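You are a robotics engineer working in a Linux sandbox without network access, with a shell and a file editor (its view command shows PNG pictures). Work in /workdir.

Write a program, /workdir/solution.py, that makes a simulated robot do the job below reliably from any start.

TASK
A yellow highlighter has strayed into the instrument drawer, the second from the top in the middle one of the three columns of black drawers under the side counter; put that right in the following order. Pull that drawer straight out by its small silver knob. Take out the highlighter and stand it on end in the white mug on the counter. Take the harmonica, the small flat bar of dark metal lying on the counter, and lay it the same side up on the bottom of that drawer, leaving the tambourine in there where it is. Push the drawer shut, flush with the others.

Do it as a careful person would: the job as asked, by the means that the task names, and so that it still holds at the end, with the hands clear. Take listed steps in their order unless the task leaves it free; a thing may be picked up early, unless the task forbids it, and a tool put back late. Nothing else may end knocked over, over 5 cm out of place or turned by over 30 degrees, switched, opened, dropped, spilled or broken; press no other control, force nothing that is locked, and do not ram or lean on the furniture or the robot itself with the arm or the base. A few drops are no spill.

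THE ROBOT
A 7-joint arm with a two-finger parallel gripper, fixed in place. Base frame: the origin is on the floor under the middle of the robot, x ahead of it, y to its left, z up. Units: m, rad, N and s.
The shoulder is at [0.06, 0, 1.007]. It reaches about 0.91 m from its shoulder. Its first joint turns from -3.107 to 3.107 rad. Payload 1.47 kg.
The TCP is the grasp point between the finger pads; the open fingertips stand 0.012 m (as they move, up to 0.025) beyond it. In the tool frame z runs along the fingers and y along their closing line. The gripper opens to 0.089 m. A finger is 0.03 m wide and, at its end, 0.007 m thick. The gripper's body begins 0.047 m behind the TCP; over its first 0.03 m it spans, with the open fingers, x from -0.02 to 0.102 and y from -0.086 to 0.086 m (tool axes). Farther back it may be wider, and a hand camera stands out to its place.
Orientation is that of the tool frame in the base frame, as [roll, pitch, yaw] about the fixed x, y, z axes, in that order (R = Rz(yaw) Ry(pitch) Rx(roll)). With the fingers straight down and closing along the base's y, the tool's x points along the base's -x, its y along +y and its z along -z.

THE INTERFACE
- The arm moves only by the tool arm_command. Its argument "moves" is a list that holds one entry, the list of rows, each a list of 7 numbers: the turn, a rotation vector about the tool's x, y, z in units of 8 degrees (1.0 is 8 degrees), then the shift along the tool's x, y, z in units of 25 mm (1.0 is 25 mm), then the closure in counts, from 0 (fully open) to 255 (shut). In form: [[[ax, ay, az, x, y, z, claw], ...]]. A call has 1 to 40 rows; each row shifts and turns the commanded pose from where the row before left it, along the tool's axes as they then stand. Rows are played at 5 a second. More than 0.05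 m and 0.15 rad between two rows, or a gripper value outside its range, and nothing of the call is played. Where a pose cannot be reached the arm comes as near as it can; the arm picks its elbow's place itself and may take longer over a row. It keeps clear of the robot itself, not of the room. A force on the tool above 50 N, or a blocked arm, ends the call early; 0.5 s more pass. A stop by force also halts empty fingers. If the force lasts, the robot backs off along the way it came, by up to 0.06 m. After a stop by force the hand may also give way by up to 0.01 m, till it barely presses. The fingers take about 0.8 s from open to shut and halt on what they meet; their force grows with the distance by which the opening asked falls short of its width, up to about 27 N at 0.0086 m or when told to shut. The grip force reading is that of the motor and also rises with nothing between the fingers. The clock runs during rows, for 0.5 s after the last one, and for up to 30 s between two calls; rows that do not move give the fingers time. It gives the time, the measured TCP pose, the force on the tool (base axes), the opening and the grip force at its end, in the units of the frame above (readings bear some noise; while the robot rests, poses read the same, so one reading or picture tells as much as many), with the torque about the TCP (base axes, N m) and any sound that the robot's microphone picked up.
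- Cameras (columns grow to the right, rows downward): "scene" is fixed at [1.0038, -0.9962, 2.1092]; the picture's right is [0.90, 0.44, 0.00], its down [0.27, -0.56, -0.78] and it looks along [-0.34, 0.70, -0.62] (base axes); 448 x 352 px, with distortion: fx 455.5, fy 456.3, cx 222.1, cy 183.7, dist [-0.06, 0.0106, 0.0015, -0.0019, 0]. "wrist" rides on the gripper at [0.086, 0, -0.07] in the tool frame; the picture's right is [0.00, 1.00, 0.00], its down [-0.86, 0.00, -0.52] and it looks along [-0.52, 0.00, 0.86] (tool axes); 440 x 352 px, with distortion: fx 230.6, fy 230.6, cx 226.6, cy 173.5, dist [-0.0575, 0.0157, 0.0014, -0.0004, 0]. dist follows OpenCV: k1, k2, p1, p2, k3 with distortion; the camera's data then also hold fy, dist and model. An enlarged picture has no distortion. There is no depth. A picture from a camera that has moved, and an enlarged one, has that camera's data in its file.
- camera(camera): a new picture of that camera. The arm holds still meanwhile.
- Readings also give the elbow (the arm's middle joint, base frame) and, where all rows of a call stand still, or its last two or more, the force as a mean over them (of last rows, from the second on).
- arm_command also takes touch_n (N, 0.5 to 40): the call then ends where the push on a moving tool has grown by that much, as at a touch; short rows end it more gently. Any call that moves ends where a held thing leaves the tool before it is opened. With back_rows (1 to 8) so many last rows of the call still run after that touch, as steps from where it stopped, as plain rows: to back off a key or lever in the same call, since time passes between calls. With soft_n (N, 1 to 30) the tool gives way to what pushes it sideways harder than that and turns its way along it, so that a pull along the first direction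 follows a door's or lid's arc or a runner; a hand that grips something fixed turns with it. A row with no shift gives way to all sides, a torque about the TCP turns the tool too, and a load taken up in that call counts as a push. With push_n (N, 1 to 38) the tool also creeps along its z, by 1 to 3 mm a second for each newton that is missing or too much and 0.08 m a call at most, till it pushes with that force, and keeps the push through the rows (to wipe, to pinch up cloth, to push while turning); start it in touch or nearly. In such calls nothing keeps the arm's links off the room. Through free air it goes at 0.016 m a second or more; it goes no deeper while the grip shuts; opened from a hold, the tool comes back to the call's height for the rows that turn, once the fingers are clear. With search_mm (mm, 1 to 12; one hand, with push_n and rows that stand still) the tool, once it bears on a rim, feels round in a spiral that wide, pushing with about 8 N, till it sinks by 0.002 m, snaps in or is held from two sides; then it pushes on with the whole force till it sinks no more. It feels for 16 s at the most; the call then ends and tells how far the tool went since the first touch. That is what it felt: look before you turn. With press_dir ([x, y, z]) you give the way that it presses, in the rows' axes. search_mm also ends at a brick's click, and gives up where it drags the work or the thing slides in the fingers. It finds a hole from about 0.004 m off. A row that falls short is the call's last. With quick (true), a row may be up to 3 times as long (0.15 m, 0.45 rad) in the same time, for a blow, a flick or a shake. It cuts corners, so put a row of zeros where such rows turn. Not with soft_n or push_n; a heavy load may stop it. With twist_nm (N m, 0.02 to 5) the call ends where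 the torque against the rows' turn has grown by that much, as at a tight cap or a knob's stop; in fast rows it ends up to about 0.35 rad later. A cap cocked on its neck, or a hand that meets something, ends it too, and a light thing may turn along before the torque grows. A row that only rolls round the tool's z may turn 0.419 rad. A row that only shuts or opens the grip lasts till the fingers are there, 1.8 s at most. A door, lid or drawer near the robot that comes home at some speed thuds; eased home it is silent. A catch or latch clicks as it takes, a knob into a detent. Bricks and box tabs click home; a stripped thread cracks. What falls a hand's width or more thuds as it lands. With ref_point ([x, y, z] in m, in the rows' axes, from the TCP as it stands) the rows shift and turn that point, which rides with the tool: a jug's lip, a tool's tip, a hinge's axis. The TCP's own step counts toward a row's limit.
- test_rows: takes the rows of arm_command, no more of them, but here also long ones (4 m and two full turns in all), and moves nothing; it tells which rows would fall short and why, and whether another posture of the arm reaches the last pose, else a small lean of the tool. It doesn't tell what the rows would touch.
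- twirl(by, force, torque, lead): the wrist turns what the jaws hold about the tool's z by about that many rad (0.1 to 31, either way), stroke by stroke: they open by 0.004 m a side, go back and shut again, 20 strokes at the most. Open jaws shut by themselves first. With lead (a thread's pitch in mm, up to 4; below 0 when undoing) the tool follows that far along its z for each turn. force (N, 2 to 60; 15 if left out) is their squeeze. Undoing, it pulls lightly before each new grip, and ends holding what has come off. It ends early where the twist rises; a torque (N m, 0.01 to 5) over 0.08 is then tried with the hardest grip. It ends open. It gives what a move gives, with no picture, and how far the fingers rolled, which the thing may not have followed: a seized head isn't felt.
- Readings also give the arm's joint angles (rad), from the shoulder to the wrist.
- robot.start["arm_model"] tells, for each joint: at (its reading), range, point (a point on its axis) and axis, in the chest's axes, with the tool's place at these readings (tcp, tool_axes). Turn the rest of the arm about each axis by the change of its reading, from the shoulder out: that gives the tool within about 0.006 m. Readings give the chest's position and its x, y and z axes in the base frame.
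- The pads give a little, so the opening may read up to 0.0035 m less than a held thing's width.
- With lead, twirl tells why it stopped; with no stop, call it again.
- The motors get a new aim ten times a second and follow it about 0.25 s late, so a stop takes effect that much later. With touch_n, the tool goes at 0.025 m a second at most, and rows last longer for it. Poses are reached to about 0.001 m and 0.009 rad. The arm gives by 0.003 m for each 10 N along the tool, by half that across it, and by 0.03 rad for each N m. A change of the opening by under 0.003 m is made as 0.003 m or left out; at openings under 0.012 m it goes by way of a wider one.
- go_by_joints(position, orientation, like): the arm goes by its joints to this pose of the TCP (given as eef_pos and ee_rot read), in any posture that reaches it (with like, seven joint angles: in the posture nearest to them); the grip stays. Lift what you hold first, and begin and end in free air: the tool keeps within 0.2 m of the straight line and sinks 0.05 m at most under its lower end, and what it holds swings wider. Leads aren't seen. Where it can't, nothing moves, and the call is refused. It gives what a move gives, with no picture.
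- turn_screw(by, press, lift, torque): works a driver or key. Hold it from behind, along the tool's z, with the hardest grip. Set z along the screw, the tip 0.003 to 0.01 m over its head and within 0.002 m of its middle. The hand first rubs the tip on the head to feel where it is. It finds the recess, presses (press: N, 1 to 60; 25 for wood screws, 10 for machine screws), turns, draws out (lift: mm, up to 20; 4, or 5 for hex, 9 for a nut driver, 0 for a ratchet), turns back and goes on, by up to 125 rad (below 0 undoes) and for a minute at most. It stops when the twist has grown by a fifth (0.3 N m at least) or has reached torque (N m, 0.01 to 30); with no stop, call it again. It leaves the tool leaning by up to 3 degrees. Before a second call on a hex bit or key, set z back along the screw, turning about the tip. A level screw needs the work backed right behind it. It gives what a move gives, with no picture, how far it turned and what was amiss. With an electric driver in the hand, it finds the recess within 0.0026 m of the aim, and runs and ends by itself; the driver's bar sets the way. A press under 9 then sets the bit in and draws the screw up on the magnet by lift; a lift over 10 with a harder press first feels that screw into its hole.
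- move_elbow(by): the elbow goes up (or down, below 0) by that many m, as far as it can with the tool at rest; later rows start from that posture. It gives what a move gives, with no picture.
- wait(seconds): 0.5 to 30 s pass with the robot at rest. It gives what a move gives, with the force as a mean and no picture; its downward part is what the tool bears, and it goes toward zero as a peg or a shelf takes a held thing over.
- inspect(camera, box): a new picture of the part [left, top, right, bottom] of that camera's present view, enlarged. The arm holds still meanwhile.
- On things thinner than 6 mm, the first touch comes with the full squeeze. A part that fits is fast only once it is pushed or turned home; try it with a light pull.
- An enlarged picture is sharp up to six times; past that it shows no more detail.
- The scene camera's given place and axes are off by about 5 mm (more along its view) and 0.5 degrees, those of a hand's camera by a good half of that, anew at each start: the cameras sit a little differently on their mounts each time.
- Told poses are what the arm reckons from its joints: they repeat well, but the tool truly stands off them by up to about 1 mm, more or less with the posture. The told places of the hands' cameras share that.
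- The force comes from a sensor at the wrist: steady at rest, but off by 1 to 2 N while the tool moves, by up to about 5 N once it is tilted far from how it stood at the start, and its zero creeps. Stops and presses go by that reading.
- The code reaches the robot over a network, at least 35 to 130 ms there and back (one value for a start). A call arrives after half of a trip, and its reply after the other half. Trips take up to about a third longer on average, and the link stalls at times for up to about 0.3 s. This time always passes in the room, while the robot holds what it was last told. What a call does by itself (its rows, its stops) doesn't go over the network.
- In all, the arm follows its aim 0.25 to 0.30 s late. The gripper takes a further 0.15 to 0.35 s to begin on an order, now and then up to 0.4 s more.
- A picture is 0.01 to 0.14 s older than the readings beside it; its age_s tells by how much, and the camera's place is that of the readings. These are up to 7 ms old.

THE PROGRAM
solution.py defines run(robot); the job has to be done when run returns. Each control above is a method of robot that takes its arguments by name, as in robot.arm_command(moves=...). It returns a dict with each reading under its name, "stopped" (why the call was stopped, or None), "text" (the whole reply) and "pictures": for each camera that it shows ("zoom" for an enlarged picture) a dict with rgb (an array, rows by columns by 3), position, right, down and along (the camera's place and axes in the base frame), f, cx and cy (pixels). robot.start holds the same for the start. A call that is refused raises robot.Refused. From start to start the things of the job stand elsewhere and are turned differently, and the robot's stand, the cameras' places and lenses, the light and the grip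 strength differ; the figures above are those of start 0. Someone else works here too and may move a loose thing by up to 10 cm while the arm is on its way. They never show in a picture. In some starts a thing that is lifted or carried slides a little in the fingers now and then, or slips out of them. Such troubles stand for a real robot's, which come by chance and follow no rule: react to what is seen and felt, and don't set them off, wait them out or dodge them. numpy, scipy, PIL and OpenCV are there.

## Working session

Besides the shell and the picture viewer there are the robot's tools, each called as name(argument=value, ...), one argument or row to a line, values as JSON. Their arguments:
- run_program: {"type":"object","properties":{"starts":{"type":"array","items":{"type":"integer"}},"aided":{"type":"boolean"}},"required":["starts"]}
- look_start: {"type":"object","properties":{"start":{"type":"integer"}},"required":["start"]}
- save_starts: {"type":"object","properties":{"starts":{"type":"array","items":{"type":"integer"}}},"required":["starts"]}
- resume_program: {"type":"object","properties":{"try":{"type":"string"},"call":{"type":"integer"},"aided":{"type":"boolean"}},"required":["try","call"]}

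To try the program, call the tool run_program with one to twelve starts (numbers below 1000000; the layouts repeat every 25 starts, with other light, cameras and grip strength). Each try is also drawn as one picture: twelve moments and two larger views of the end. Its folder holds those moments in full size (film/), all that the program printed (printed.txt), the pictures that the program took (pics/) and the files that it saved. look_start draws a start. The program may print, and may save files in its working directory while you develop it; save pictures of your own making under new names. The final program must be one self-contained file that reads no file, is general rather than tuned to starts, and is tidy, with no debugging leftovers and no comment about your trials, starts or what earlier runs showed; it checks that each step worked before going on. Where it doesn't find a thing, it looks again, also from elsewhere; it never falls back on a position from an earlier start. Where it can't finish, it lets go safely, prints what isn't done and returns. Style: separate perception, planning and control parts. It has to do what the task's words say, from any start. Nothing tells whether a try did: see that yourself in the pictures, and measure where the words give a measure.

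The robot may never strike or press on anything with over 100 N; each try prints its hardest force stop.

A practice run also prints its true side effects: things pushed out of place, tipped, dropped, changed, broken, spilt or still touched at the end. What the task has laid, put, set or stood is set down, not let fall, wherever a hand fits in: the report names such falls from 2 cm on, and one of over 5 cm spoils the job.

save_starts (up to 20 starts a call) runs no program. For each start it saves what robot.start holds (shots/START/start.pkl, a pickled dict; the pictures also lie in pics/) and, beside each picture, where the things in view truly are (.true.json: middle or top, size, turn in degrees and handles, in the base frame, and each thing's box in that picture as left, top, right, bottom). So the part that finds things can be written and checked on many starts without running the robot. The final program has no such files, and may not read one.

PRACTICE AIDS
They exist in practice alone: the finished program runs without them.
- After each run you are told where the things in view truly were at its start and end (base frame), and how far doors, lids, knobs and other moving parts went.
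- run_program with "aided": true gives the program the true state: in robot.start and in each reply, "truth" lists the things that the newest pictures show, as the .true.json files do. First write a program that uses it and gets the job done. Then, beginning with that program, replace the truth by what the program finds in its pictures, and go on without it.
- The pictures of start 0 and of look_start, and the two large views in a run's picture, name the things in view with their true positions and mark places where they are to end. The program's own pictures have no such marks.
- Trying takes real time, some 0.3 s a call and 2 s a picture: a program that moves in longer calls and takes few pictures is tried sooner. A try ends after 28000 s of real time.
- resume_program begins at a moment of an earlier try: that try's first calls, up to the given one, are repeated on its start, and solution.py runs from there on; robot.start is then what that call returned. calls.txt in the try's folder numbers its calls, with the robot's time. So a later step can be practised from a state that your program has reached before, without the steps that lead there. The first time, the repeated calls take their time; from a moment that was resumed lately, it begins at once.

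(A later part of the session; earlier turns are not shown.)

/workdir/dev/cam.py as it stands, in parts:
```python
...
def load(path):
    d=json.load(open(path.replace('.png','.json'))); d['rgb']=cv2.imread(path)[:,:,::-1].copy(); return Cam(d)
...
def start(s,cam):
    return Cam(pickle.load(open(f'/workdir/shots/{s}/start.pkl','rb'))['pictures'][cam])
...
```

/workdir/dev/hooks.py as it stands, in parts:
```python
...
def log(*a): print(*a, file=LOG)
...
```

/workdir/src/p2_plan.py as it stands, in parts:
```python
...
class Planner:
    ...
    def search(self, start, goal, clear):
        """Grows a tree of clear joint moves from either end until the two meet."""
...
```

View /workdir/runs/010_start7/pics/000_scene.png

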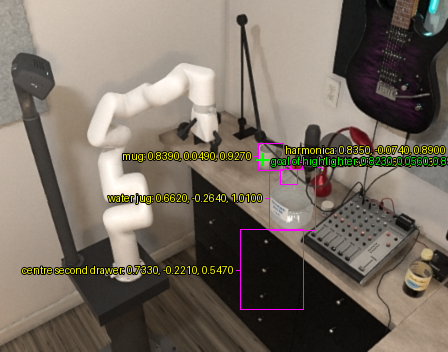

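run_program(
  starts=[0,2,3,5,6,8,34,35,36,37],
  aided=true,
)

```text
start 0: the program ran to its end; ended at 165 s after 110 calls; force stops 0; side effects: none; picture: runs/011_start0/film.png
truly, at the start (base frame, m): centre second drawer middle [0.745, 0.363, 0.547], slid to 0.0 (shut 0.0, open 0.26); mug middle [0.407, 0.583, 0.927], turned 164.0 degrees; harmonica middle [0.586, 0.458, 0.89], turned 135.0 degrees; lid middle [0.727, 0.28, 1.137], turned -45.0 degrees; water jug middle [0.725, 0.282, 1.01], turned -45.0 degrees
truly, at the end (base frame, m): centre second drawer middle [0.745, 0.363, 0.547], slid to -0.0 (shut 0.0, open 0.26); highlighter middle [0.424, 0.577, 0.955], turned 73.0 degrees; mug middle [0.407, 0.583, 0.927], turned 164.0 degrees; centre first drawer middle [0.746, 0.363, 0.725], slid to 0.0 (shut 0.0, open 0.26); centre third drawer middle [0.745, 0.363, 0.369], slid to 0.0 (shut 0.0, open 0.26); water jug middle [0.725, 0.282, 1.01], turned -45.0 degrees; pick jar middle [0.872, 0.314, 0.905], turned -45.0 degrees; lid middle [0.872, 0.314, 0.927], turned -45.0 degrees
truly, parts that move: centre second drawer slides from 0 (shut) to 260 (open) mm: 0 at the start, 0 to 260 on the way, -0 at the end; microphone channel fader slides from 0 (shut) to 56 (open) mm: -0 at the start, -0 to -0 on the way, -0 at the end; guitar channel fader slides from 0 (shut) to 56 (open) mm: -0 at the start, -0 to -0 on the way, -0 at the end; keys channel fader slides from 0 (shut) to 56 (open) mm: -0 at the start, -0 to -0 on the way, -0 at the end; computer channel fader slides from 0 (shut) to 56 (open) mm: -0 at the start, -0 to -0 on the way, -0 at the end; microphone pan knob turns from 0 (shut) to 270 (open) degrees: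 135 at the start, 135 to 135 on the way, 135 at the end; aux channel fader slides from 0 (shut) to 56 (open) mm: -0 at the start, -0 to -0 on the way, -0 at the end; guitar pan knob turns from 0 (shut) to 270 (open) degrees: 135 at the start, 135 to 135 on the way, 135 at the end

start 2: the program ran to its end; ended at 156 s after 104 calls; force stops 0; side effects: none; picture: runs/011_start2/film.png
truly, at the start (base frame, m): centre second drawer middle [0.675, 0.362, 0.547], slid to 0.0 (shut 0.0, open 0.26); mug middle [0.381, 0.599, 0.927], turned -168.0 degrees; harmonica middle [0.564, 0.491, 0.89], turned 17.0 degrees
truly, at the end (base frame, m): centre second drawer middle [0.675, 0.362, 0.547], slid to 0.0 (shut 0.0, open 0.26); highlighter middle [0.401, 0.603, 0.955], turned 74.0 degrees; mug middle [0.381, 0.599, 0.927], turned -168.0 degrees; harmonica middle [0.668, 0.482, 0.514], turned 45.0 degrees; centre first drawer middle [0.675, 0.363, 0.725], slid to 0.0 (shut 0.0, open 0.26); centre third drawer middle [0.675, 0.362, 0.369], slid to 0.0 (shut 0.0, open 0.26); water jug middle [0.655, 0.281, 1.01], turned -45.0 degrees; microphone channel fader middle [0.738, 0.124, 0.939], slid to -0.0 (shut 0.0, open 0.056); pick jar middle [0.801, 0.313, 0.905], turned -45.0 degrees; guitar channel fader middle [0.761, 0.103, 0.939], slid to -0.0 (shut 0.0, open 0.056); lid middle [0.801, 0.313, 0.927], turned -45.0 degrees; microphone pan knob middle [0.801, 0.193, 0.951], turned to 135.0 degrees (shut 0.0, open 270.0); keys channel fader middle [0.784, 0.082, 0.939], slid to -0.0 (shut 0.0, open 0.056); guitar pan knob middle [0.824, 0.172, 0.951], turned to 135.0 degrees (shut 0.0, open 270.0); microphone send knob middle [0.822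, 0.215, 0.957], turned to 135.0 degrees (shut 0.0, open 270.0); computer channel fader middle [0.807, 0.061, 0.939], slid to -0.0 (shut 0.0, open 0.056)
truly, parts that move: centre second drawer slides from 0 (shut) to 260 (open) mm: 0 at the start, 0 to 260 on the way, 0 at the end; microphone channel fader slides from 0 (shut) to 56 (open) mm: -0 at the start, -0 to -0 on the way, -0 at the end; microphone pan knob turns from 0 (shut) to 270 (open) degrees: 135 at the start, 135 to 135 on the way, 135 at the end; microphone send knob turns from 0 (shut) to 270 (open) degrees: 135 at the start, 135 to 135 on the way, 135 at the end; guitar channel fader slides from 0 (shut) to 56 (open) mm: -0 at the start, -0 to -0 on the way, -0 at the end; keys channel fader slides from 0 (shut) to 56 (open) mm: -0 at the start, -0 to -0 on the way, -0 at the end; centre first drawer slides from 0 (shut) to 260 (open) mm: 0 at the start, 0 to 0 on the way, 0 at the end; guitar pan knob turns from 0 (shut) to 270 (open) degrees: 135 at the start, 135 to 135 on the way, 135 at the end

start 3: the program ran to its end; ended at 143 s after 104 calls; force stops 0; side effects: none; picture: runs/011_start3/film.png
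truly, at the start (base frame, m): centre second drawer middle [0.71, 0.327, 0.547], slid to 0.0 (shut 0.0, open 0.26); mug middle [0.609, 0.556, 0.927], turned 44.0 degrees; harmonica middle [0.481, 0.565, 0.89], turned 5.0 degrees; lid middle [0.691, 0.245, 1.137], turned -45.0 degrees
truly, at the end (base frame, m): centre second drawer middle [0.71, 0.327, 0.547], slid to 0.0 (shut 0.0, open 0.26); highlighter middle [0.595, 0.544, 0.955], turned 60.0 degrees; mug middle [0.609, 0.556, 0.927], turned 44.0 degrees; harmonica middle [0.648, 0.393, 0.514], turned 135.0 degrees; centre first drawer middle [0.71, 0.328, 0.725], slid to 0.0 (shut 0.0, open 0.26); centre third drawer middle [0.71, 0.327, 0.369], slid to 0.0 (shut 0.0, open 0.26); water jug middle [0.69, 0.246, 1.01], turned -45.0 degrees; microphone channel fader middle [0.774, 0.089, 0.939], slid to -0.0 (shut 0.0, open 0.056); pick jar middle [0.836, 0.278, 0.905], turned -45.0 degrees; guitar channel fader middle [0.797, 0.068, 0.939], slid to -0.0 (shut 0.0, open 0.056); lid middle [0.836, 0.278, 0.927], turned -45.0 degrees; microphone pan knob middle [0.837, 0.158, 0.951], turned to 135.0 degrees (shut 0.0, open 270.0); keys channel fader middle [0.819, 0.047, 0.939], slid to -0.0 (shut 0.0, open 0.056); guitar pan knob middle [0.859, 0.137, 0.951], turned to 135.0 degrees (shut 0.0, open 270.0); microphone send knob middle [0.857, 0.18, 0.957], turned to 135.0 degrees (shut 0.0, open 270.0); computer channel fader middle [0.842, 0.026, 0.939], slid to -0.0 (shut 0.0, open 0.056)
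truly, parts that move: centre second drawer slides from 0 (shut) to 260 (open) mm: 0 at the start, 0 to 260 on the way, 0 at the end; microphone channel fader slides from 0 (shut) to 56 (open) mm: -0 at the start, -0 to -0 on the way, -0 at the end; guitar channel fader slides from 0 (shut) to 56 (open) mm: -0 at the start, -0 to -0 on the way, -0 at the end; keys channel fader slides from 0 (shut) to 56 (open) mm: -0 at the start, -0 to -0 on the way, -0 at the end; computer channel fader slides from 0 (shut) to 56 (open) mm: -0 at the start, -0 to -0 on the way, -0 at the end; microphone pan knob turns from 0 (shut) to 270 (open) degrees: 135 at the start, 135 to 135 on the way, 135 at the end; aux channel fader slides from 0 (shut) to 56 (open) mm: -0 at the start, -0 to -0 on the way, -0 at the end; guitar pan knob turns from 0 (shut) to 270 (open) degrees: 135 at the start, 135 to 135 on the way, 135 at the end

start 5: the program ran to its end; ended at 149 s after 99 calls; force stops 0; side effects: none; picture: runs/011_start5/film.png
truly, at the start (base frame, m): centre second drawer middle [0.71, 0.327, 0.547], slid to 0.0 (shut 0.0, open 0.26); mug middle [0.595, 0.469, 0.927], turned 158.0 degrees; harmonica middle [0.421, 0.439, 0.89], turned 176.0 degrees
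truly, at the end (base frame, m): centre second drawer middle [0.71, 0.327, 0.547], slid to 0.0 (shut 0.0, open 0.26); highlighter middle [0.613, 0.462, 0.955], turned 65.0 degrees; mug middle [0.595, 0.469, 0.927], turned 158.0 degrees; centre first drawer middle [0.71, 0.328, 0.725], slid to 0.0 (shut 0.0, open 0.26); centre third drawer middle [0.71, 0.327, 0.369], slid to 0.0 (shut 0.0, open 0.26); water jug middle [0.69, 0.246, 1.01], turned -45.0 degrees; microphone channel fader middle [0.774, 0.089, 0.939], slid to -0.0 (shut 0.0, open 0.056); pick jar middle [0.836, 0.278, 0.905], turned -45.0 degrees; guitar channel fader middle [0.797, 0.068, 0.939], slid to -0.0 (shut 0.0, open 0.056); lid middle [0.836, 0.278, 0.927], turned -45.0 degrees; keys channel fader middle [0.819, 0.047, 0.939], slid to -0.0 (shut 0.0, open 0.056); guitar pan knob middle [0.859, 0.137, 0.951], turned to 135.0 degrees (shut 0.0, open 270.0); microphone send knob middle [0.857, 0.18, 0.957], turned to 135.0 degrees (shut 0.0, open 270.0); computer channel fader middle [0.842, 0.026, 0.939], slid to -0.0 (shut 0.0, open 0.056); corner second drawer middle [0.43, 0.606, 0.547], slid to 0.0 (shut 0.0, open 0.26); desk-side second drawer middle [0.989, 0.048, 0.547], slid to 0.0 (shut 0.0, open 0.26)
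truly, parts that move: centre second drawer slides from 0 (shut) to 260 (open) mm: 0 at the start, 0 to 260 on the way, 0 at the end; microphone channel fader slides from 0 (shut) to 56 (open) mm: -0 at the start, -0 to -0 on the way, -0 at the end; guitar channel fader slides from 0 (shut) to 56 (open) mm: -0 at the start, -0 to -0 on the way, -0 at the end; keys channel fader slides from 0 (shut) to 56 (open) mm: -0 at the start, -0 to -0 on the way, -0 at the end; computer channel fader slides from 0 (shut) to 56 (open) mm: -0 at the start, -0 to -0 on the way, -0 at the end; aux channel fader slides from 0 (shut) to 56 (open) mm: -0 at the start, -0 to -0 on the way, -0 at the end; guitar pan knob turns from 0 (shut) to 270 (open) degrees: 135 at the start, 135 to 135 on the way, 135 at the end; microphone send knob turns from 0 (shut) to 270 (open) degrees: 135 at the start, 135 to 135 on the way, 135 at the end

start 6: the program ran to its end; ended at 151 s after 103 calls; force stops 0; side effects: none; picture: runs/011_start6/film.png
truly, at the start (base frame, m): centre second drawer middle [0.71, 0.327, 0.547], slid to 0.0 (shut 0.0, open 0.26); mug middle [0.585, 0.467, 0.927], turned 178.0 degrees; harmonica middle [0.523, 0.641, 0.89], turned 15.0 degrees
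truly, at the end (base frame, m): centre second drawer middle [0.71, 0.327, 0.547], slid to -0.0 (shut 0.0, open 0.26); highlighter middle [0.605, 0.467, 0.955], turned 60.0 degrees; mug middle [0.585, 0.467, 0.927], turned 178.0 degrees; centre first drawer middle [0.711, 0.328, 0.725], slid to 0.0 (shut 0.0, open 0.26); centre third drawer middle [0.71, 0.327, 0.369], slid to 0.0 (shut 0.0, open 0.26); water jug middle [0.69, 0.246, 1.01], turned -45.0 degrees; microphone channel fader middle [0.774, 0.089, 0.939], slid to -0.0 (shut 0.0, open 0.056); pick jar middle [0.837, 0.278, 0.905], turned -45.0 degrees; guitar channel fader middle [0.797, 0.068, 0.939], slid to -0.0 (shut 0.0, open 0.056); lid middle [0.837, 0.278, 0.927], turned -45.0 degrees; keys channel fader middle [0.819, 0.047, 0.939], slid to -0.0 (shut 0.0, open 0.056); computer channel fader middle [0.842, 0.026, 0.939], slid to -0.0 (shut 0.0, open 0.056); corner second drawer middle [0.431, 0.606, 0.547], slid to 0.0 (shut 0.0, open 0.26); desk-side second drawer middle [0.989, 0.048, 0.547], slid to 0.0 (shut 0.0, open 0.26)
truly, parts that move: centre second drawer slides from 0 (shut) to 260 (open) mm: 0 at the start, 0 to 260 on the way, -0 at the end; microphone channel fader slides from 0 (shut) to 56 (open) mm: -0 at the start, -0 to -0 on the way, -0 at the end; guitar channel fader slides from 0 (shut) to 56 (open) mm: -0 at the start, -0 to -0 on the way, -0 at the end; keys channel fader slides from 0 (shut) to 56 (open) mm: -0 at the start, -0 to -0 on the way, -0 at the end; computer channel fader slides from 0 (shut) to 56 (open) mm: -0 at the start, -0 to -0 on the way, -0 at the end; aux channel fader slides from 0 (shut) to 56 (open) mm: -0 at the start, -0 to -0 on the way, -0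 at the end; effects channel fader slides from 0 (shut) to 56 (open) mm: -0 at the start, -0 to -0 on the way, -0 at the end; keys send knob turns from 0 (shut) to 270 (open) degrees: 135 at the start, 135 to 135 on the way, 135 at the end

start 8: the program ran to its end; ended at 162 s after 112 calls; force stops 0; side effects: none; picture: runs/011_start8/film.png
truly, at the start (base frame, m): centre second drawer middle [0.639, 0.327, 0.547], slid to 0.0 (shut 0.0, open 0.26); mug middle [0.494, 0.389, 0.927], turned -155.0 degrees; harmonica middle [0.488, 0.584, 0.89], turned -12.0 degrees
truly, at the end (base frame, m): centre second drawer middle [0.639, 0.327, 0.547], slid to 0.0 (shut 0.0, open 0.26); highlighter middle [0.511, 0.398, 0.955], turned 37.0 degrees; mug middle [0.494, 0.389, 0.927], turned -155.0 degrees; harmonica middle [0.578, 0.392, 0.514], turned 135.0 degrees; centre first drawer middle [0.64, 0.328, 0.725], slid to 0.0 (shut 0.0, open 0.26); centre third drawer middle [0.639, 0.327, 0.369], slid to 0.0 (shut 0.0, open 0.26); water jug middle [0.619, 0.246, 1.01], turned -45.0 degrees; microphone channel fader middle [0.703, 0.089, 0.939], slid to -0.0 (shut 0.0, open 0.056); pick jar middle [0.766, 0.278, 0.905], turned -45.0 degrees; guitar channel fader middle [0.726, 0.068, 0.939], slid to -0.0 (shut 0.0, open 0.056); lid middle [0.766, 0.278, 0.927], turned -45.0 degrees; microphone pan knob middle [0.766, 0.158, 0.951], turned to 135.0 degrees (shut 0.0, open 270.0); keys channel fader middle [0.749, 0.047, 0.939], slid to -0.0 (shut 0.0, open 0.056); microphone send knob middle [0.786, 0.18, 0.957], turned to 135.0 degrees (shut 0.0, open 270.0); guitar pan knob middle [0.789, 0.137, 0.951], turned to 135.0 degrees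 (shut 0.0, open 270.0); computer channel fader middle [0.772, 0.026, 0.939], slid to -0.0 (shut 0.0, open 0.056)
truly, parts that move: centre second drawer slides from 0 (shut) to 260 (open) mm: 0 at the start, 0 to 260 on the way, 0 at the end; microphone channel fader slides from 0 (shut) to 56 (open) mm: -0 at the start, -0 to -0 on the way, -0 at the end; guitar channel fader slides from 0 (shut) to 56 (open) mm: -0 at the start, -0 to -0 on the way, -0 at the end; keys channel fader slides from 0 (shut) to 56 (open) mm: -0 at the start, -0 to -0 on the way, -0 at the end; computer channel fader slides from 0 (shut) to 56 (open) mm: -0 at the start, -0 to -0 on the way, -0 at the end; aux channel fader slides from 0 (shut) to 56 (open) mm: -0 at the start, -0 to -0 on the way, -0 at the end; effects channel fader slides from 0 (shut) to 56 (open) mm: -0 at the start, -0 to -0 on the way, -0 at the end; main fader slides from 0 (shut) to 56 (open) mm: -0 at the start, -0 to -0 on the way, -0 at the end

start 34: the program crashed; ended at 106 s after 78 calls; force stops 0; side effects: none; picture: runs/011_start34/film.png
truly, at the start (base frame, m): centre second drawer middle [0.71, 0.327, 0.547], slid to 0.0 (shut 0.0, open 0.26); mug middle [0.458, 0.419, 0.927], turned -120.0 degrees; harmonica middle [0.608, 0.474, 0.89], turned 38.0 degrees
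truly, at the end (base frame, m): centre second drawer middle [0.526, 0.143, 0.547], slid to 0.26 (shut 0.0, open 0.26); highlighter middle [0.468, 0.436, 0.955], turned 61.0 degrees; mug middle [0.458, 0.419, 0.927], turned -120.0 degrees; harmonica middle [0.608, 0.474, 0.89], turned 38.0 degrees; centre second drawer top [0.565, 0.182, 0.504], turned -45.0 degrees; lid middle [0.692, 0.245, 1.137], turned -45.0 degrees; water jug middle [0.69, 0.246, 1.01], turned -45.0 degrees
truly, parts that move: centre second drawer slides from 0 (shut) to 260 (open) mm: 0 at the start, 0 to 260 on the way, 260 at the end; microphone channel fader slides from 0 (shut) to 56 (open) mm: -0 at the start, -0 to -0 on the way, -0 at the end; guitar channel fader slides from 0 (shut) to 56 (open) mm: -0 at the start, -0 to -0 on the way, -0 at the end; keys channel fader slides from 0 (shut) to 56 (open) mm: -0 at the start, -0 to -0 on the way, -0 at the end; microphone pan knob turns from 0 (shut) to 270 (open) degrees: 135 at the start, 135 to 135 on the way, 135 at the end; computer channel fader slides from 0 (shut) to 56 (open) mm: -0 at the start, -0 to -0 on the way, -0 at the end; guitar pan knob turns from 0 (shut) to 270 (open) degrees: 135 at the start, 135 to 135 on the way, 135 at the end; aux channel fader slides from 0 (shut) to 56 (open) mm: -0 at the start, -0 to -0 on the way, -0 at the end
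Traceback (most recent call last):
  File "solution.py", line 894, in run
    try: Job(robot).go()
         ~~~~~~~~~~~~~^^
  File "solution.py", line 882, in go
    w=s.reach(middle_grasp_ways(h,skew),Setting(room+bar_solid(h),op)); s.shot('harm_pre'); held=w.detail; log('held',held)
  File "solution.py", line 846, in reach
    st=s.arm.swing_to(q)
  File "solution.py", line 781, in swing_to
    stopped = self.note(self.robot.go_by_joints(
                        ~~~~~~~~~~~~~~~~~~~~~~~^
Refused: it found no way there; nothing moved

start 35: the program ran to its end; ended at 146 s after 100 calls; force stops 0; side effects: none; picture: runs/011_start35/film.png
truly, at the start (base frame, m): centre second drawer middle [0.674, 0.363, 0.547], slid to 0.0 (shut 0.0, open 0.26); mug middle [0.526, 0.538, 0.927], turned -58.0 degrees; harmonica middle [0.374, 0.602, 0.89], turned -45.0 degrees; lid middle [0.656, 0.28, 1.137], turned -45.0 degrees
truly, at the end (base frame, m): centre second drawer middle [0.674, 0.363, 0.547], slid to 0.0 (shut 0.0, open 0.26); highlighter middle [0.517, 0.555, 0.955], turned 72.0 degrees; mug middle [0.526, 0.538, 0.927], turned -58.0 degrees; harmonica middle [0.623, 0.417, 0.514], turned -135.0 degrees; centre first drawer middle [0.675, 0.363, 0.725], slid to 0.0 (shut 0.0, open 0.26); centre third drawer middle [0.674, 0.363, 0.369], slid to 0.0 (shut 0.0, open 0.26); water jug middle [0.655, 0.282, 1.01], turned -45.0 degrees; microphone channel fader middle [0.738, 0.124, 0.939], slid to -0.0 (shut 0.0, open 0.056); pick jar middle [0.801, 0.314, 0.905], turned -45.0 degrees; guitar channel fader middle [0.761, 0.103, 0.939], slid to -0.0 (shut 0.0, open 0.056); lid middle [0.801, 0.314, 0.927], turned -45.0 degrees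; keys channel fader middle [0.784, 0.083, 0.939], slid to -0.0 (shut 0.0, open 0.056); microphone send knob middle [0.822, 0.216, 0.957], turned to 135.0 degrees (shut 0.0, open 270.0); computer channel fader middle [0.807, 0.062, 0.939], slid to -0.0 (shut 0.0, open 0.056); corner second drawer middle [0.395, 0.642, 0.547], slid to 0.0 (shut 0.0, open 0.26); desk-side second drawer middle [0.954, 0.083, 0.547], slid to 0.0 (shut 0.0, open 0.26)
truly, parts that move: centre second drawer slides from 0 (shut) to 260 (open) mm: 0 at the start, 0 to 260 on the way, 0 at the end; microphone channel fader slides from 0 (shut) to 56 (open) mm: -0 at the start, -0 to -0 on the way, -0 at the end; guitar channel fader slides from 0 (shut) to 56 (open) mm: -0 at the start, -0 to -0 on the way, -0 at the end; keys channel fader slides from 0 (shut) to 56 (open) mm: -0 at the start, -0 to -0 on the way, -0 at the end; computer channel fader slides from 0 (shut) to 56 (open) mm: -0 at the start, -0 to -0 on the way, -0 at the end; aux channel fader slides from 0 (shut) to 56 (open) mm: -0 at the start, -0 to -0 on the way, -0 at the end; effects channel fader slides from 0 (shut) to 56 (open) mm: -0 at the start, -0 to -0 on the way, -0 at the end; microphone send knob turns from 0 (shut) to 270 (open) degrees: 135 at the start, 135 to 135 on the way, 135 at the end

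start 36: the program ran to its end; ended at 142 s after 102 calls; force stops 0; side effects: none; picture: runs/011_start36/film.png
truly, at the start (base frame, m): centre second drawer middle [0.683, -0.321, 0.547], slid to 0.0 (shut 0.0, open 0.26); mug middle [0.602, 0.053, 0.927], turned -176.0 degrees; harmonica middle [0.726, 0.066, 0.89], turned 116.0 degrees; lid middle [0.612, -0.366, 1.137], turned -90.0 degrees
truly, at the end (base frame, m): centre second drawer middle [0.683, -0.321, 0.547], slid to 0.0 (shut 0.0, open 0.26); highlighter middle [0.621, 0.054, 0.955], turned 13.0 degrees; mug middle [0.602, 0.053, 0.927], turned -176.0 degrees; harmonica middle [0.7, -0.246, 0.514], turned 0.0 degrees; centre first drawer middle [0.684, -0.321, 0.725], slid to 0.0 (shut 0.0, open 0.26); centre third drawer middle [0.683, -0.321, 0.369], slid to 0.0 (shut 0.0, open 0.26); water jug middle [0.612, -0.364, 1.01], turned -90.0 degrees; microphone channel fader middle [0.56, -0.534, 0.939], slid to -0.0 (shut 0.0, open 0.056); pick jar middle [0.738, -0.445, 0.905], turned -90.0 degrees; guitar channel fader middle [0.561, -0.565, 0.939], slid to -0.0 (shut 0.0, open 0.056); lid middle [0.738, -0.445, 0.927], turned -90.0 degrees; microphone pan knob middle [0.653, -0.53, 0.951], turned to 135.0 degrees (shut 0.0, open 270.0); keys channel fader middle [0.562, -0.596, 0.939], slid to -0.0 (shut 0.0, open 0.056); guitar pan knob middle [0.654, -0.561, 0.951], turned to 135.0 degrees (shut 0.0, open 270.0); microphone send knob middle [0.683, -0.529, 0.957], turned to 135.0 degrees (shut 0.0, open 270.0); corner second drawer middle [0.683, 0.074, 0.547], slid to 0.0 (shut 0.0, open 0.26)
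truly, parts that move: centre second drawer slides from 0 (shut) to 260 (open) mm: 0 at the start, 0 to 260 on the way, 0 at the end; microphone channel fader slides from 0 (shut) to 56 (open) mm: -0 at the start, -0 to -0 on the way, -0 at the end; guitar channel fader slides from 0 (shut) to 56 (open) mm: -0 at the start, -0 to -0 on the way, -0 at the end; keys channel fader slides from 0 (shut) to 56 (open) mm: -0 at the start, -0 to -0 on the way, -0 at the end; computer channel fader slides from 0 (shut) to 56 (open) mm: -0 at the start, -0 to -0 on the way, -0 at the end; microphone pan knob turns from 0 (shut) to 270 (open) degrees: 135 at the start, 135 to 135 on the way, 135 at the end; aux channel fader slides from 0 (shut) to 56 (open) mm: -0 at the start, -0 to -0 on the way, -0 at the end; guitar pan knob turns from 0 (shut) to 270 (open) degrees: 135 at the start, 135 to 135 on the way, 135 at the end

start 37: the program crashed; ended at 7 s after 3 calls; force stops 1, the hardest at 65 N; side effects: mic boom is still touched; picture: runs/011_start37/film.png
truly, at the start (base frame, m): centre second drawer middle [0.71, 0.327, 0.547], slid to 0.0 (shut 0.0, open 0.26); mug middle [0.472, 0.656, 0.927], turned 155.0 degrees; harmonica middle [0.57, 0.375, 0.89], turned 124.0 degrees; lid middle [0.691, 0.245, 1.137], turned -45.0 degrees
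truly, at the end (base frame, m): centre second drawer middle [0.71, 0.327, 0.547], slid to 0.0 (shut 0.0, open 0.26); mug middle [0.472, 0.656, 0.927], turned 155.0 degrees; harmonica middle [0.57, 0.375, 0.89], turned 124.0 degrees; lid middle [0.691, 0.245, 1.137], turned -45.0 degrees; water jug middle [0.69, 0.246, 1.01], turned -45.0 degrees; microphone cable middle [0.825, 0.197, 1.023]; microphone channel fader middle [0.774, 0.089, 0.939], slid to -0.0 (shut 0.0, open 0.056); microphone pan knob middle [0.837, 0.158, 0.951], turned to 135.0 degrees (shut 0.0, open 270.0); microphone send knob middle [0.857, 0.18, 0.957], turned to 135.0 degrees (shut 0.0, open 270.0); guitar channel fader middle [0.797, 0.068, 0.939], slid to -0.0 (shut 0.0, open 0.056); red desk lamp middle [0.882, 0.37, 1.063], turned -45.0 degrees; microphone bass knob middle [0.878, 0.203, 0.961], turned to 135.0 degrees (shut 0.0, open 270.0); lid middle [0.836, 0.278, 0.927], turned -45.0 degrees; guitar pan knob middle [0.859, 0.137, 0.951], turned to 135.0 degrees (shut 0.0, open 270.0); guitar send knob middle [0.88, 0.159, 0.957], turned to 135.0 degrees (shut 0.0, open 270.0); microphone treble knob middle [0.899, 0.226, 0.966], turned to 135.0 degrees (shut 0.0, open 270.0)
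truly, parts that move: centre second drawer slides from 0 (shut) to 260 (open) mm: 0 at the start, 0 to 0 on the way, 0 at the end; microphone channel fader slides from 0 (shut) to 56 (open) mm: -0 at the start, -0 to -0 on the way, -0 at the end; guitar channel fader slides from 0 (shut) to 56 (open) mm: -0 at the start, -0 to -0 on the way, -0 at the end; keys channel fader slides from 0 (shut) to 56 (open) mm: -0 at the start, -0 to -0 on the way, -0 at the end; keys send knob turns from 0 (shut) to 270 (open) degrees: 135 at the start, 135 to 135 on the way, 135 at the end; guitar treble knob turns from 0 (shut) to 270 (open) degrees: 135 at the start, 135 to 135 on the way, 135 at the end; computer channel fader slides from 0 (shut) to 56 (open) mm: -0 at the start, -0 to -0 on the way, -0 at the end; microphone pan knob turns from 0 (shut) to 270 (open) degrees: 135 at the start, 135 to 135 on the way, 135 at the end
Traceback (most recent call last):
  File "solution.py", line 894, in run
    try: Job(robot).go()
         ~~~~~~~~~~~~~^^
  File "solution.py", line 853, in go
    s.reach([Way([pose([-0.25,0.02,0.9],hand_axes(0,0.5))])],S); s.shot('front'); s.shot('scene',cam='scene')
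    ~~~~~~~^^^^^^^^^^^^^^^^^^^^^^^^^^^^^^^^^^^^^^^^^^^^^^^^^^^^
  File "solution.py", line 847, in reach
    if st: raise Trouble(st)
           ^^^^^^^^^^^^^^^^^
<run_path>.Trouble: the force on the tool passed its limit at 65 N (the readings are from after the stop); the commanded pose is now the measured one
```

```bash
cd /workdir; cat runs/011_start37/log.txt | cut -c1-220; cat runs/011_start37/calls.txt | cut -c1-420; echo; tail -8 runs/011_start34/log.txt | cut -c1-200; tail -3 runs/011_start34/calls.txt | cut -c1-400; grep -c 'JOINT MISS' runs/011*/log.txt; grep -h 'JOINT MISS' runs/011*/log.txt
```

```text
TRUTH mug [0.2114 0.4009 0.927 ] 110 0
TRUTH harmonica [0.082  0.1329 0.89  ] 79 0
choices 2 0.02
 route 2 cost 0.0 0.2
   t=1.8 p [-0.0409  0.1352  1.2996] z [ 0.5  -0.49 -0.71] F [ 0.3 -0.1  0. ] w 0.0889 0.0 q [ 1.02 -0.21 -0.16  1.6  -0.62  1.24 -1.96]  
   t=5.5 p [-0.0238  0.0647  1.3458] z [ 0.8  -0.55 -0.24] F [-0.1 -0.2  0.1] w 0.0889 0.1 q [ 1.89  0.64 -2.14  1.38 -2.21 -0.77 -0.13]  
   JOINT MISS [ 0.727  1.055 -1.683 -0.549 -0.933 -1.369  1.686]
   t=7.2 p [-0.0107 -0.0078  1.2274] z [ 0.86 -0.3  -0.41] F [-11.2   7.3   2.8] w 0.0878 0.0 q [ 1.7   0.25 -1.77  1.62 -2.06 -0.66 -0.56] the force on the tool passed its limit at 65 N (the readings are from after the 
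   JOINT MISS [ 0.438  0.877 -1.038 -0.646 -0.148 -0.62   1.107]
1 1.8 s go_by_joints
2 5.5 s go_by_joints
3 7.2 s go_by_joints

   t=97.3 p [0.0147 0.265  1.1053] z [ 0.56 -0.25 -0.79] F [ 0.1  0.1 -0.7] w 0.0605 0.0 q [ 0.66 -0.12  0.28  2.01 -0.46  0.74 -2.31]  
choices 2 0.11
 route 6 cost 2.56 1.6
   t=100.5 p [-0.0779  0.1369  1.0922] z [ 0.22 -0.05 -0.98] F [-0.1 -0.2 -0.5] w 0.0605 0.1 q [ 0.04 -0.22  0.49  1.96  0.13  1.16 -2.21]  
   t=101.9 p [-0.1285  0.134   1.1242] z [ 0.23  0.43 -0.87] F [-0.2 -0.2 -0.3] w 0.0605 0.0 q [-0.52 -0.3   0.67  1.89  0.68  1.58 -2.09]  
   t=103.4 p [-0.1245  0.1276  1.2108] z [ 0.45  0.73 -0.52] F [ 0.4  0.1 -0.7] w 0.0605 0.0 q [-1.12 -0.36  0.89  1.83  1.24  1.98 -1.99]  
   t=104.7 p [-0.1257  0.0782  1.2933] z [ 0.54  0.3  -0.79] F [ 0.4 -0.3 -0.5] w 0.0605 0.1 q [-1.29 -0.52  0.84  1.5   1.13  1.93 -1.79]  
   t=105.9 p [-0.1042  0.066   1.3323] z [ 0.4  -0.18 -0.9 ] F [ 0.4 -0.1 -0.3] w 0.0605 0.1 q [-1.6  -0.76  0.83  1.18  1.1   1.97 -1.63]  
75 103.4 s go_by_joints
76 104.7 s go_by_joints
77 105.9 s go_by_joints
runs/011_start0/log.txt:6
runs/011_start2/log.txt:3
runs/011_start3/log.txt:4
runs/011_start34/log.txt:0
runs/011_start35/log.txt:0
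runs/011_start36/log.txt:2
runs/011_start37/log.txt:2
runs/011_start5/log.txt:4
runs/011_start6/log.txt:1
runs/011_start8/log.txt:2
   JOINT MISS [ 0.493  0.321  0.176  0.044 -0.52  -0.426  0.15 ]
   JOINT MISS [ 0.514  0.6    0.698  0.027 -0.952 -0.705  0.092]
   JOINT MISS [ 0.157  0.223  0.221  0.015 -0.307 -0.239  0.049]
   JOINT MISS [ 0.062  0.046  0.079 -0.007 -0.118 -0.068 -0.03 ]
   JOINT MISS [ 0.206  0.176  0.092  0.029 -0.19  -0.156  0.147]
   JOINT MISS [-0.114  0.005  0.126 -0.002 -0.036  0.009  0.021]
   JOINT MISS [-0.874  0.391  0.339 -0.066  0.486  0.336 -0.443]
   JOINT MISS [-0.929  0.415  0.477 -0.059  0.507  0.541 -0.266]
   JOINT MISS [-0.118  0.002  0.112  0.004 -0.018  0.008  0.018]
   JOINT MISS [-0.145  0.007  0.135  0.009  0.03  -0.003 -0.026]
   JOINT MISS [ 0.119 -0.015 -0.098  0.008 -0.017 -0.007  0.01 ]
   JOINT MISS [ 0.143 -0.007 -0.135  0.002 -0.009 -0.006  0.004]
   JOINT MISS [-0.421 -0.016  0.419  0.001 -0.025  0.011  0.017]
   JOINT MISS [ 0.151 -0.005 -0.157  0.003  0.008 -0.007 -0.007]
   JOINT MISS [ 0.177  0.002 -0.15   0.    -0.02  -0.014 -0.002]
   JOINT MISS [ 0.727  1.055 -1.683 -0.549 -0.933 -1.369  1.686]
   JOINT MISS [ 0.438  0.877 -1.038 -0.646 -0.148 -0.62   1.107]
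   JOINT MISS [ 0.14   0.009 -0.13   0.002 -0.013 -0.012  0.007]
   JOINT MISS [ 0.222  0.273  0.251  0.013 -0.348 -0.315  0.042]
   JOINT MISS [-0.    -0.009 -0.029  0.015 -0.119  0.002  0.093]
   JOINT MISS [ 0.16   0.    -0.172  0.004 -0.035 -0.01   0.026]
   JOINT MISS [-0.036 -0.002  0.025  0.032  0.127  0.001 -0.134]
   JOINT MISS [-0.556  0.654  0.102 -0.005  0.379  0.738 -0.008]
   JOINT MISS [-0.688  0.698  0.126 -0.038  0.575  0.809 -0.166]
```

View /workdir/runs/011_start37/film.png

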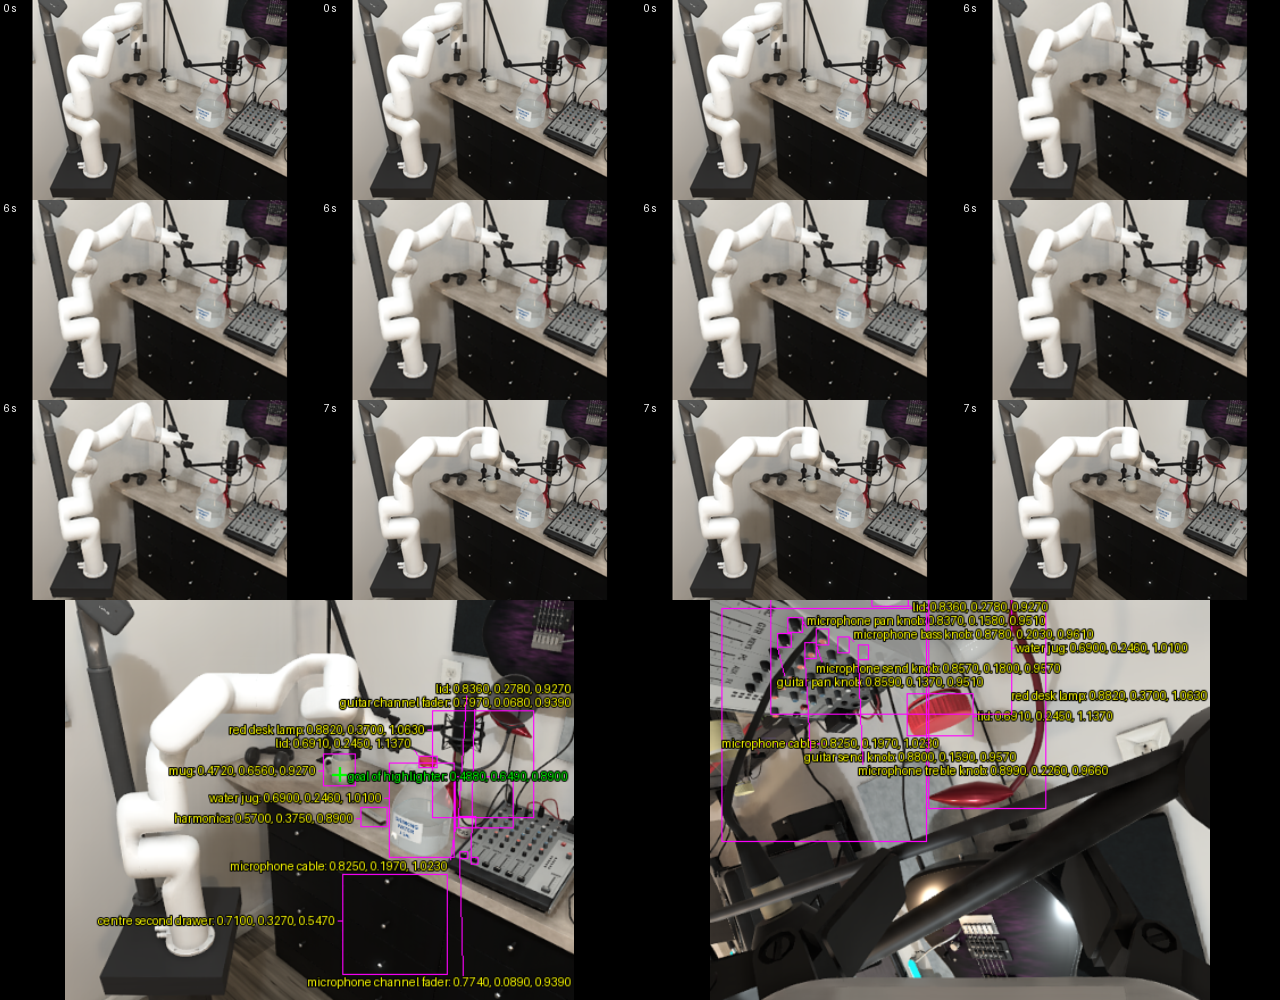

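```bash
cd /workdir; python3 - <<'E'
import glob,re,numpy as np,pickle
np.set_printoptions(precision=2,suppress=True,linewidth=200)
m=pickle.load(open('shots/0/start.pkl','rb'))['arm_model']; print(np.array(m['range']).T)
for f in sorted(glob.glob('runs/011*/log.txt')):
    L=open(f).read().split('\n'); prev=None; q=None; sec=''
    for l in L:
        if l.startswith('=='): sec=l
        if l.startswith('   t='):
            prev=q; q=np.array(re.search(r' q \[(.*?)\]',l).group(1).split(),float); t=l.split()[0]
        if 'JOINT MISS' in l:
            d=np.array(re.search(r'\[(.*?)\]',l).group(1).split(),float)
            print(f[14:16],t,sec[3:7],'from',prev,'goal',q-d,'got',q)
E
```

```text
[[-3.05 -2.02 -3.05 -0.05 -3.05 -1.66 -3.05]
 [ 3.05  2.06  3.05  3.16  3.05  3.11  3.05]]
0/ t=20.6  from [-1.67 -0.64  0.7   1.56  0.93  1.66  1.98] goal [-1.69 -1.01  0.62  1.46  1.42  1.94  2.15] got [-1.2  -0.69  0.8   1.5   0.9   1.51  2.3 ]
0/ t=22.0  from [-1.2  -0.69  0.8   1.5   0.9   1.51  2.3 ] goal [-1.72 -1.39  0.56  1.36  1.9   2.21  2.33] got [-1.21 -0.79  1.26  1.39  0.95  1.51  2.42]
0/ t=23.9  from [-1.21 -0.79  1.26  1.39  0.95  1.51  2.42] goal [-1.51 -1.11  0.94  1.36  1.5   1.92  2.43] got [-1.35 -0.89  1.16  1.37  1.19  1.68  2.48]
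0/ t=25.6  from [-1.35 -0.89  1.16  1.37  1.19  1.68  2.48] goal [-1.8  -1.43  0.61  1.33  2.05  2.32  2.44] got [-1.74 -1.38  0.69  1.32  1.93  2.25  2.41]
0/ t=30.9  from [-1.44 -0.98  1.04  1.51  1.15  2.35  0.97] goal [-1.65 -0.93  0.83  1.43  0.87  2.15  0.46] got [-1.44 -0.75  0.92  1.46  0.68  1.99  0.61]
0/ t=91.3 high from [ 0.71 -0.14 -0.06  1.94  0.08  0.95 -2.28] goal [ 1.04  0.17  0.07  1.67 -0.47  0.78 -2.35] got [ 0.93  0.18  0.2   1.67 -0.51  0.79 -2.33]
2/ t=3.6  from [ 1.86 -0.95 -0.61  1.77 -0.17  1.94 -1.65] goal [ 1.86 -0.91 -0.72  1.97  0.3   1.48 -1.2 ] got [ 0.99 -0.52 -0.38  1.9   0.79  1.82 -1.64]
2/ t=5.2  from [ 0.99 -0.52 -0.38  1.9   0.79  1.82 -1.64] goal [ 1.87 -0.86 -0.82  2.17  0.78  1.02 -0.75] got [ 0.94 -0.45 -0.34  2.11  1.29  1.56 -1.02]
2/ t=16.1  from [ 1.88 -0.44 -1.    2.39  1.73 -0.54  0.88] goal [ 2.1  -0.03 -0.87  2.25  1.26 -0.33  1.42] got [ 1.98 -0.03 -0.76  2.25  1.24 -0.32  1.44]
3/ t=7.4  from [ 0.81 -0.12 -0.87  2.27 -2.1  -0.09 -1.58] goal [ 0.72 -0.09 -0.93  2.39 -2.51 -0.61 -1.47] got [ 0.58 -0.08 -0.79  2.4  -2.48 -0.61 -1.5 ]
3/ t=27.3 open from [ 1.52  0.3  -0.89  1.13  0.03  1.75 -2.22] goal [ 1.14 -0.04 -0.91  1.04  0.1   1.81 -2.03] got [ 1.26 -0.06 -1.01  1.05  0.08  1.8  -2.02]
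3/ t=28.9 open from [ 1.26 -0.06 -1.01  1.05  0.08  1.8  -2.02] goal [ 0.52 -0.03 -0.76  1.48  0.58  1.39 -1.5 ] got [ 0.66 -0.04 -0.89  1.48  0.57  1.38 -1.5 ]
3/ t=109.0 harm from [ 1.51 -0.1  -0.75  2.65 -1.66  0.77  0.56] goal [ 1.77  0.03 -1.31  2.59 -1.48  0.27  0.99] got [ 1.35  0.01 -0.89  2.59 -1.5   0.28  1.01]
36 t=16.1  from [-0.88 -0.19  0.7   1.8   0.2   1.23  1.46] goal [-0.71  0.03  0.88  1.61 -0.29  1.34 -2.13] got [-0.56  0.02  0.72  1.61 -0.28  1.33 -2.14]
36 t=25.1 open from [-0.66 -0.29  0.07  1.25  2.07  2.03 -0.77] goal [-0.98 -0.1   0.09  1.25  1.8   1.88 -0.93] got [-0.8  -0.1  -0.06  1.25  1.78  1.87 -0.93]
37 t=5.5  from [ 1.02 -0.21 -0.16  1.6  -0.62  1.24 -1.96] goal [ 1.16 -0.41 -0.46  1.93 -1.28  0.6  -1.82] got [ 1.89  0.64 -2.14  1.38 -2.21 -0.77 -0.13]
37 t=7.2  from [ 1.89  0.64 -2.14  1.38 -2.21 -0.77 -0.13] goal [ 1.26 -0.63 -0.73  2.27 -1.91 -0.04 -1.67] got [ 1.7   0.25 -1.77  1.62 -2.06 -0.66 -0.56]
5/ t=8.2  from [-1.09 -0.29  0.62  2.36  1.01  0.91  2.  ] goal [-1.98 -0.08  0.95  1.91  1.1   1.19  2.31] got [-1.84 -0.07  0.82  1.91  1.09  1.18  2.32]
5/ t=14.5  from [-1.42 -0.99  1.04  1.63  1.45  2.28  1.94] goal [-1.49 -1.3   0.81  1.52  1.59  2.14  2.26] got [-1.27 -1.03  1.06  1.53  1.24  1.82  2.3 ]
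5/ t=113.0 harm from [ 0.81 -0.28 -0.18  2.56  0.22  0.22 -1.18] goal [ 0.83 -0.47 -0.14  2.84  0.8  -0.13 -1.22] got [ 0.83 -0.48 -0.17  2.86  0.68 -0.13 -1.13]
5/ t=115.5 harm from [ 0.83 -0.48 -0.17  2.86  0.68 -0.13 -1.13] goal [ 0.23  0.05  0.31  2.88  0.17 -0.41 -0.31] got [ 0.39  0.05  0.14  2.88  0.13 -0.42 -0.28]
6/ t=8.4  from [ 0.68 -0.41 -0.61  2.4  -1.45  0.2  -1.56] goal [ 0.71 -0.25 -0.77  2.4  -1.98 -0.21 -1.52] got [ 0.67 -0.25 -0.74  2.43 -1.85 -0.21 -1.65]
8/ t=12.4  from [ 1.41 -1.18 -0.94  2.6   1.79 -0.19  0.01] goal [ 1.45 -1.43 -0.95  2.5   1.36  0.37 -0.31] got [ 0.89 -0.78 -0.85  2.5   1.74  1.11 -0.32]
8/ t=13.8  from [ 0.89 -0.78 -0.85  2.5   1.74  1.11 -0.32] goal [ 1.68 -1.39 -0.9   2.42  1.08  0.49 -0.64] got [ 0.99 -0.69 -0.77  2.38  1.66  1.3  -0.81]
```

```bash
cd /workdir; for d in runs/011*; do echo "$d: $(grep -E '^TRUTH (mug|harm)|miss|^HL|^skew' $d/log.txt | sed 's/TRUTH //; s/harmonica/h/; s/  */ /g' | tr '\n' ';' | cut -c1-620)"; done
```

```text
runs/011_start0: mug [0.0643 0.3953 0.927 ] 119 0;h [0.1025 0.1803 0.89 ] 90 0;stand miss [-0.0005 -0.0002 -0.0011];HL [0.0721 0.379 0.955 ] 180;skew 0.35 0.06;h [0.0933 0.2051 0.963 ] 110 0;h [-0.1103 0.0905 0.668 ] -90 0;lay miss [ 0. 0.0004 -0.0026];h [-0.1103 0.0905 0.514 ] -90 0;h [0.1499 0.0905 0.514 ] -90 0;
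runs/011_start2: mug [0.1068 0.3755 0.927 ] -213 0;h [0.1598 0.1697 0.89 ] -28 0;stand miss [ 0.0005 -0.0008 -0.0017];HL [0.1237 0.3642 0.955 ] 180;skew 0 0.046;h [0.1245 0.1881 0.959 ] -28 0;h [-0.0318 0.0898 0.667 ] 0 1;lay miss [-0.0004 0.0005 -0.0021];h [-0.0325 0.0905 0.514 ] 0 0;h [0.227 0.0898 0.514 ] 0 0;
runs/011_start3: mug [0.2376 0.2333 0.927 ] -1 0;h [0.1534 0.3302 0.89 ] -40 0;stand miss [ 0.0004 0.0004 -0.0008];HL [0.2192 0.2348 0.955 ] 180;skew 0 0.046;h [0.1428 0.3394 0.967 ] -40 0;h [-0.1096 0.0912 0.666 ] 90 0;lay miss [-0.0003 -0.0005 -0.0021];h [-0.1096 0.0898 0.514 ] 90 0;h [0.1499 0.0905 0.514 ] 90 0;
runs/011_start34: mug [0.0339 0.2432 0.927 ] -165 0;h [0.1789 0.1761 0.89 ] -7 0;stand miss [ 0.0009 -0.0001 -0.0021];HL [0.053 0.2482 0.955 ] 180;skew 0.35 0.06;
runs/011_start35: mug [0.1669 0.2291 0.927 ] -103 0;h [0.1047 0.3818 0.89 ] -90 0;stand miss [ 0.0011 0.0001 -0.0017];HL [0.1725 0.2475 0.955 ] 180;skew 0 0.046;h [0.1047 0.3818 0.971 ] -90 0;h [-0.111 0.0757 0.668 ] -180 0;lay miss [ 0.0008 -0.0003 -0.0032];h [-0.1103 0.075 0.514 ] -180 0;h [0.1499 0.075 0.514 ] -180 0;
runs/011_start36: mug [0.066 0.374 0.927] -176 0;h [0.19 0.387 0.89 ] 116 0;stand miss [ 0.0006 -0.0004 -0.0001];HL [0.085 0.375 0.955] 180;skew 0 0.046;h [0.19 0.387 0.967] 116 2;h [-0.096 0.075 0.659] 0 11;lay miss [ 0.0013 -0.0004 0.0012];h [-0.096 0.075 0.514] 0 0;h [0.164 0.075 0.514] 0 0;
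runs/011_start37: mug [0.2114 0.4009 0.927 ] 110 0;h [0.082 0.1329 0.89 ] 79 0;
runs/011_start5: mug [0.1662 0.1817 0.927 ] 113 0;h [0.0219 0.2835 0.89 ] 131 0;stand miss [-0.0006 -0.0003 -0.0003];HL [0.1739 0.164 0.955 ] 180;skew 0 0.046;h [0.0219 0.2835 0.971 ] 131 0;h [-0.1245 0.0594 0.666 ] 0 0;lay miss [ 0.0001 -0.0003 -0.0012];h [-0.1252 0.0601 0.514 ] 0 0;h [0.1351 0.0601 0.514 ] 0 0;
runs/011_start6: mug [0.1577 0.1874 0.927 ] 133 0;h [0.2369 0.3543 0.89 ] -30 0;stand miss [-0. -0.0006 -0.0035];HL [0.1718 0.1732 0.955 ] 180;skew 0 0.046;h [0.2143 0.3684 0.965 ] -30 0;h [-0.094 0.1039 0.667 ] 90 0;lay miss [ 0.0001 0.0002 -0.0025];h [-0.0948 0.1047 0.514 ] 90 0;h [0.1655 0.1047 0.514 ] 90 0;
runs/011_start8: mug [0.0884 0.1464 0.927 ] -200 0;h [0.222 0.2885 0.89 ] -57 0;stand miss [ 0.0002 0.0003 -0.0014];HL [0.1068 0.1407 0.955 ] 180;skew 0 0.046;h [0.2079 0.3111 0.966 ] -57 1;h [-0.1096 0.0898 0.668 ] 90 0;lay miss [-0.0006 -0.0002 -0.0031];h [-0.1103 0.0891 0.514 ] 90 0;h [0.1499 0.0891 0.514 ] 90 0;
```

```bash
cd /workdir; cat > dev/t11.py <<'E'
import pickle,glob,sys,numpy as np
np.set_printoptions(precision=1,suppress=True,linewidth=200)
for f in sorted(glob.glob(f'/workdir/runs/{sys.argv[1]}*/shots.pkl')):
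    out=[]
    for s in pickle.load(open(f,'rb')):
        t={x['name']:x for x in s['truth'] or []}; Ti=np.linalg.inv(s['tool'])@s['base']
        g=lambda n:(Ti[:3,:3]@t[n]['centre']+Ti[:3,3])*1000
        if s['tag'] in('hl_grip','hl_lift','mug_look','mug_over','mug_in') and 'highlighter' in t: out.append(f"{s['tag']}{g('highlighter')}")
        if s['tag'] in('harm_grip','harm_lift','lay_pre') and 'harmonica' in t: out.append(f"{s['tag']}{g('harmonica')}{t['harmonica']['tilt']}")
    print(f.split('/')[-2],' '.join(out).replace('  ',' '))
E
python3 dev/t11.py 011
```

```text
011_start0 hl_grip[37.5 0.2 22.4] hl_lift[38.4 -0.8 22.7] mug_look[37.9 -0.5 22.3] mug_over[38.5 -0.6 22.3] mug_in[38.4 0.3 22.4] harm_grip[ 0.7 -0.7 22. ]0 harm_lift[ 0.3 -0.1 22.3]0 lay_pre[ 0.7 -0.7 21.9]0
011_start2 hl_grip[37.3 -0.3 23.8] hl_lift[37.  0.7 23.6] mug_look[37.4 -0.7 23.8] mug_over[36.8 -0.3 23.3] mug_in[36.7 0.4 23.1] harm_grip[-0.5 -0.2 24.1]0 harm_lift[-0.6 -0.2 23.5]0 lay_pre[-1.9 -0.4 26.3]1
011_start3 hl_grip[38. -0.2 23.4] hl_lift[37.7 -0.4 24.1] mug_look[38.2 0.8 23.8] mug_over[38.7 0.5 23.2] mug_in[38.6 0.6 23.4] harm_grip[ 0.1 0.2 19.6]0 harm_lift[-0.6 -0.2 20. ]0 lay_pre[-0.5 -0. 19.6]0
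011_start34 hl_grip[37.1 -0.4 23.6] hl_lift[37.  0.7 23. ] mug_look[36.3 0.2 23.4] mug_over[37.1 -0. 23.6] mug_in[37.3 -0.2 23.8]
011_start35 hl_grip[37.5 0.3 23.9] hl_lift[37.4 -0.9 23.6] mug_look[37.2 -0.2 23.3] mug_over[36.5 1.2 23.5] mug_in[37.7 0. 23.5] harm_grip[-0. -0.3 14.8]0 harm_lift[ 0. -0.2 15.5]0 lay_pre[-0.6 -0.8 15.1]0
011_start36 hl_grip[37.5 -0.5 24.1] hl_lift[37.7 -1.1 24. ] mug_look[39. -0.5 23.8] mug_over[38.8 -0.6 23.4] mug_in[39.3 -0.2 23. ] harm_grip[14.9 -0.2 16.8]0 harm_lift[14.7 -0.4 17.1]2 lay_pre[14.1 -0.6 24.1]11
011_start37 
011_start5 hl_grip[36.6 0.1 23.5] hl_lift[37. -0.2 23.2] mug_look[37.4 -0.4 22.9] mug_over[38.3 0.2 23.2] mug_in[38.1 -0.3 23. ] harm_grip[ 0.1 0.6 15.7]0 harm_lift[ 0.4 0.3 15.4]0 lay_pre[ 0.2 0.5 16.5]0
011_start6 hl_grip[36.9 -0.4 23.3] hl_lift[37. -0. 23.1] mug_look[35.6 -0.2 23.3] mug_over[35.8 0.4 24.2] mug_in[34.8 0.7 24. ] harm_grip[-13.5 -0.2 27.8]0 harm_lift[-14.  0.2 27.2]0 lay_pre[-12.5 -0.7 27.5]0
011_start8 hl_grip[37.5 -0.1 23.5] hl_lift[37.1 -0.2 23.5] mug_look[37. -0.3 23. ] mug_over[37.1 0.5 23.9] mug_in[37.9 -0.3 23.4] harm_grip[-1.1 0.3 20.7]0 harm_lift[-0.5 -0.2 20.4]1 lay_pre[ 0.2 0. 21. ]0
```

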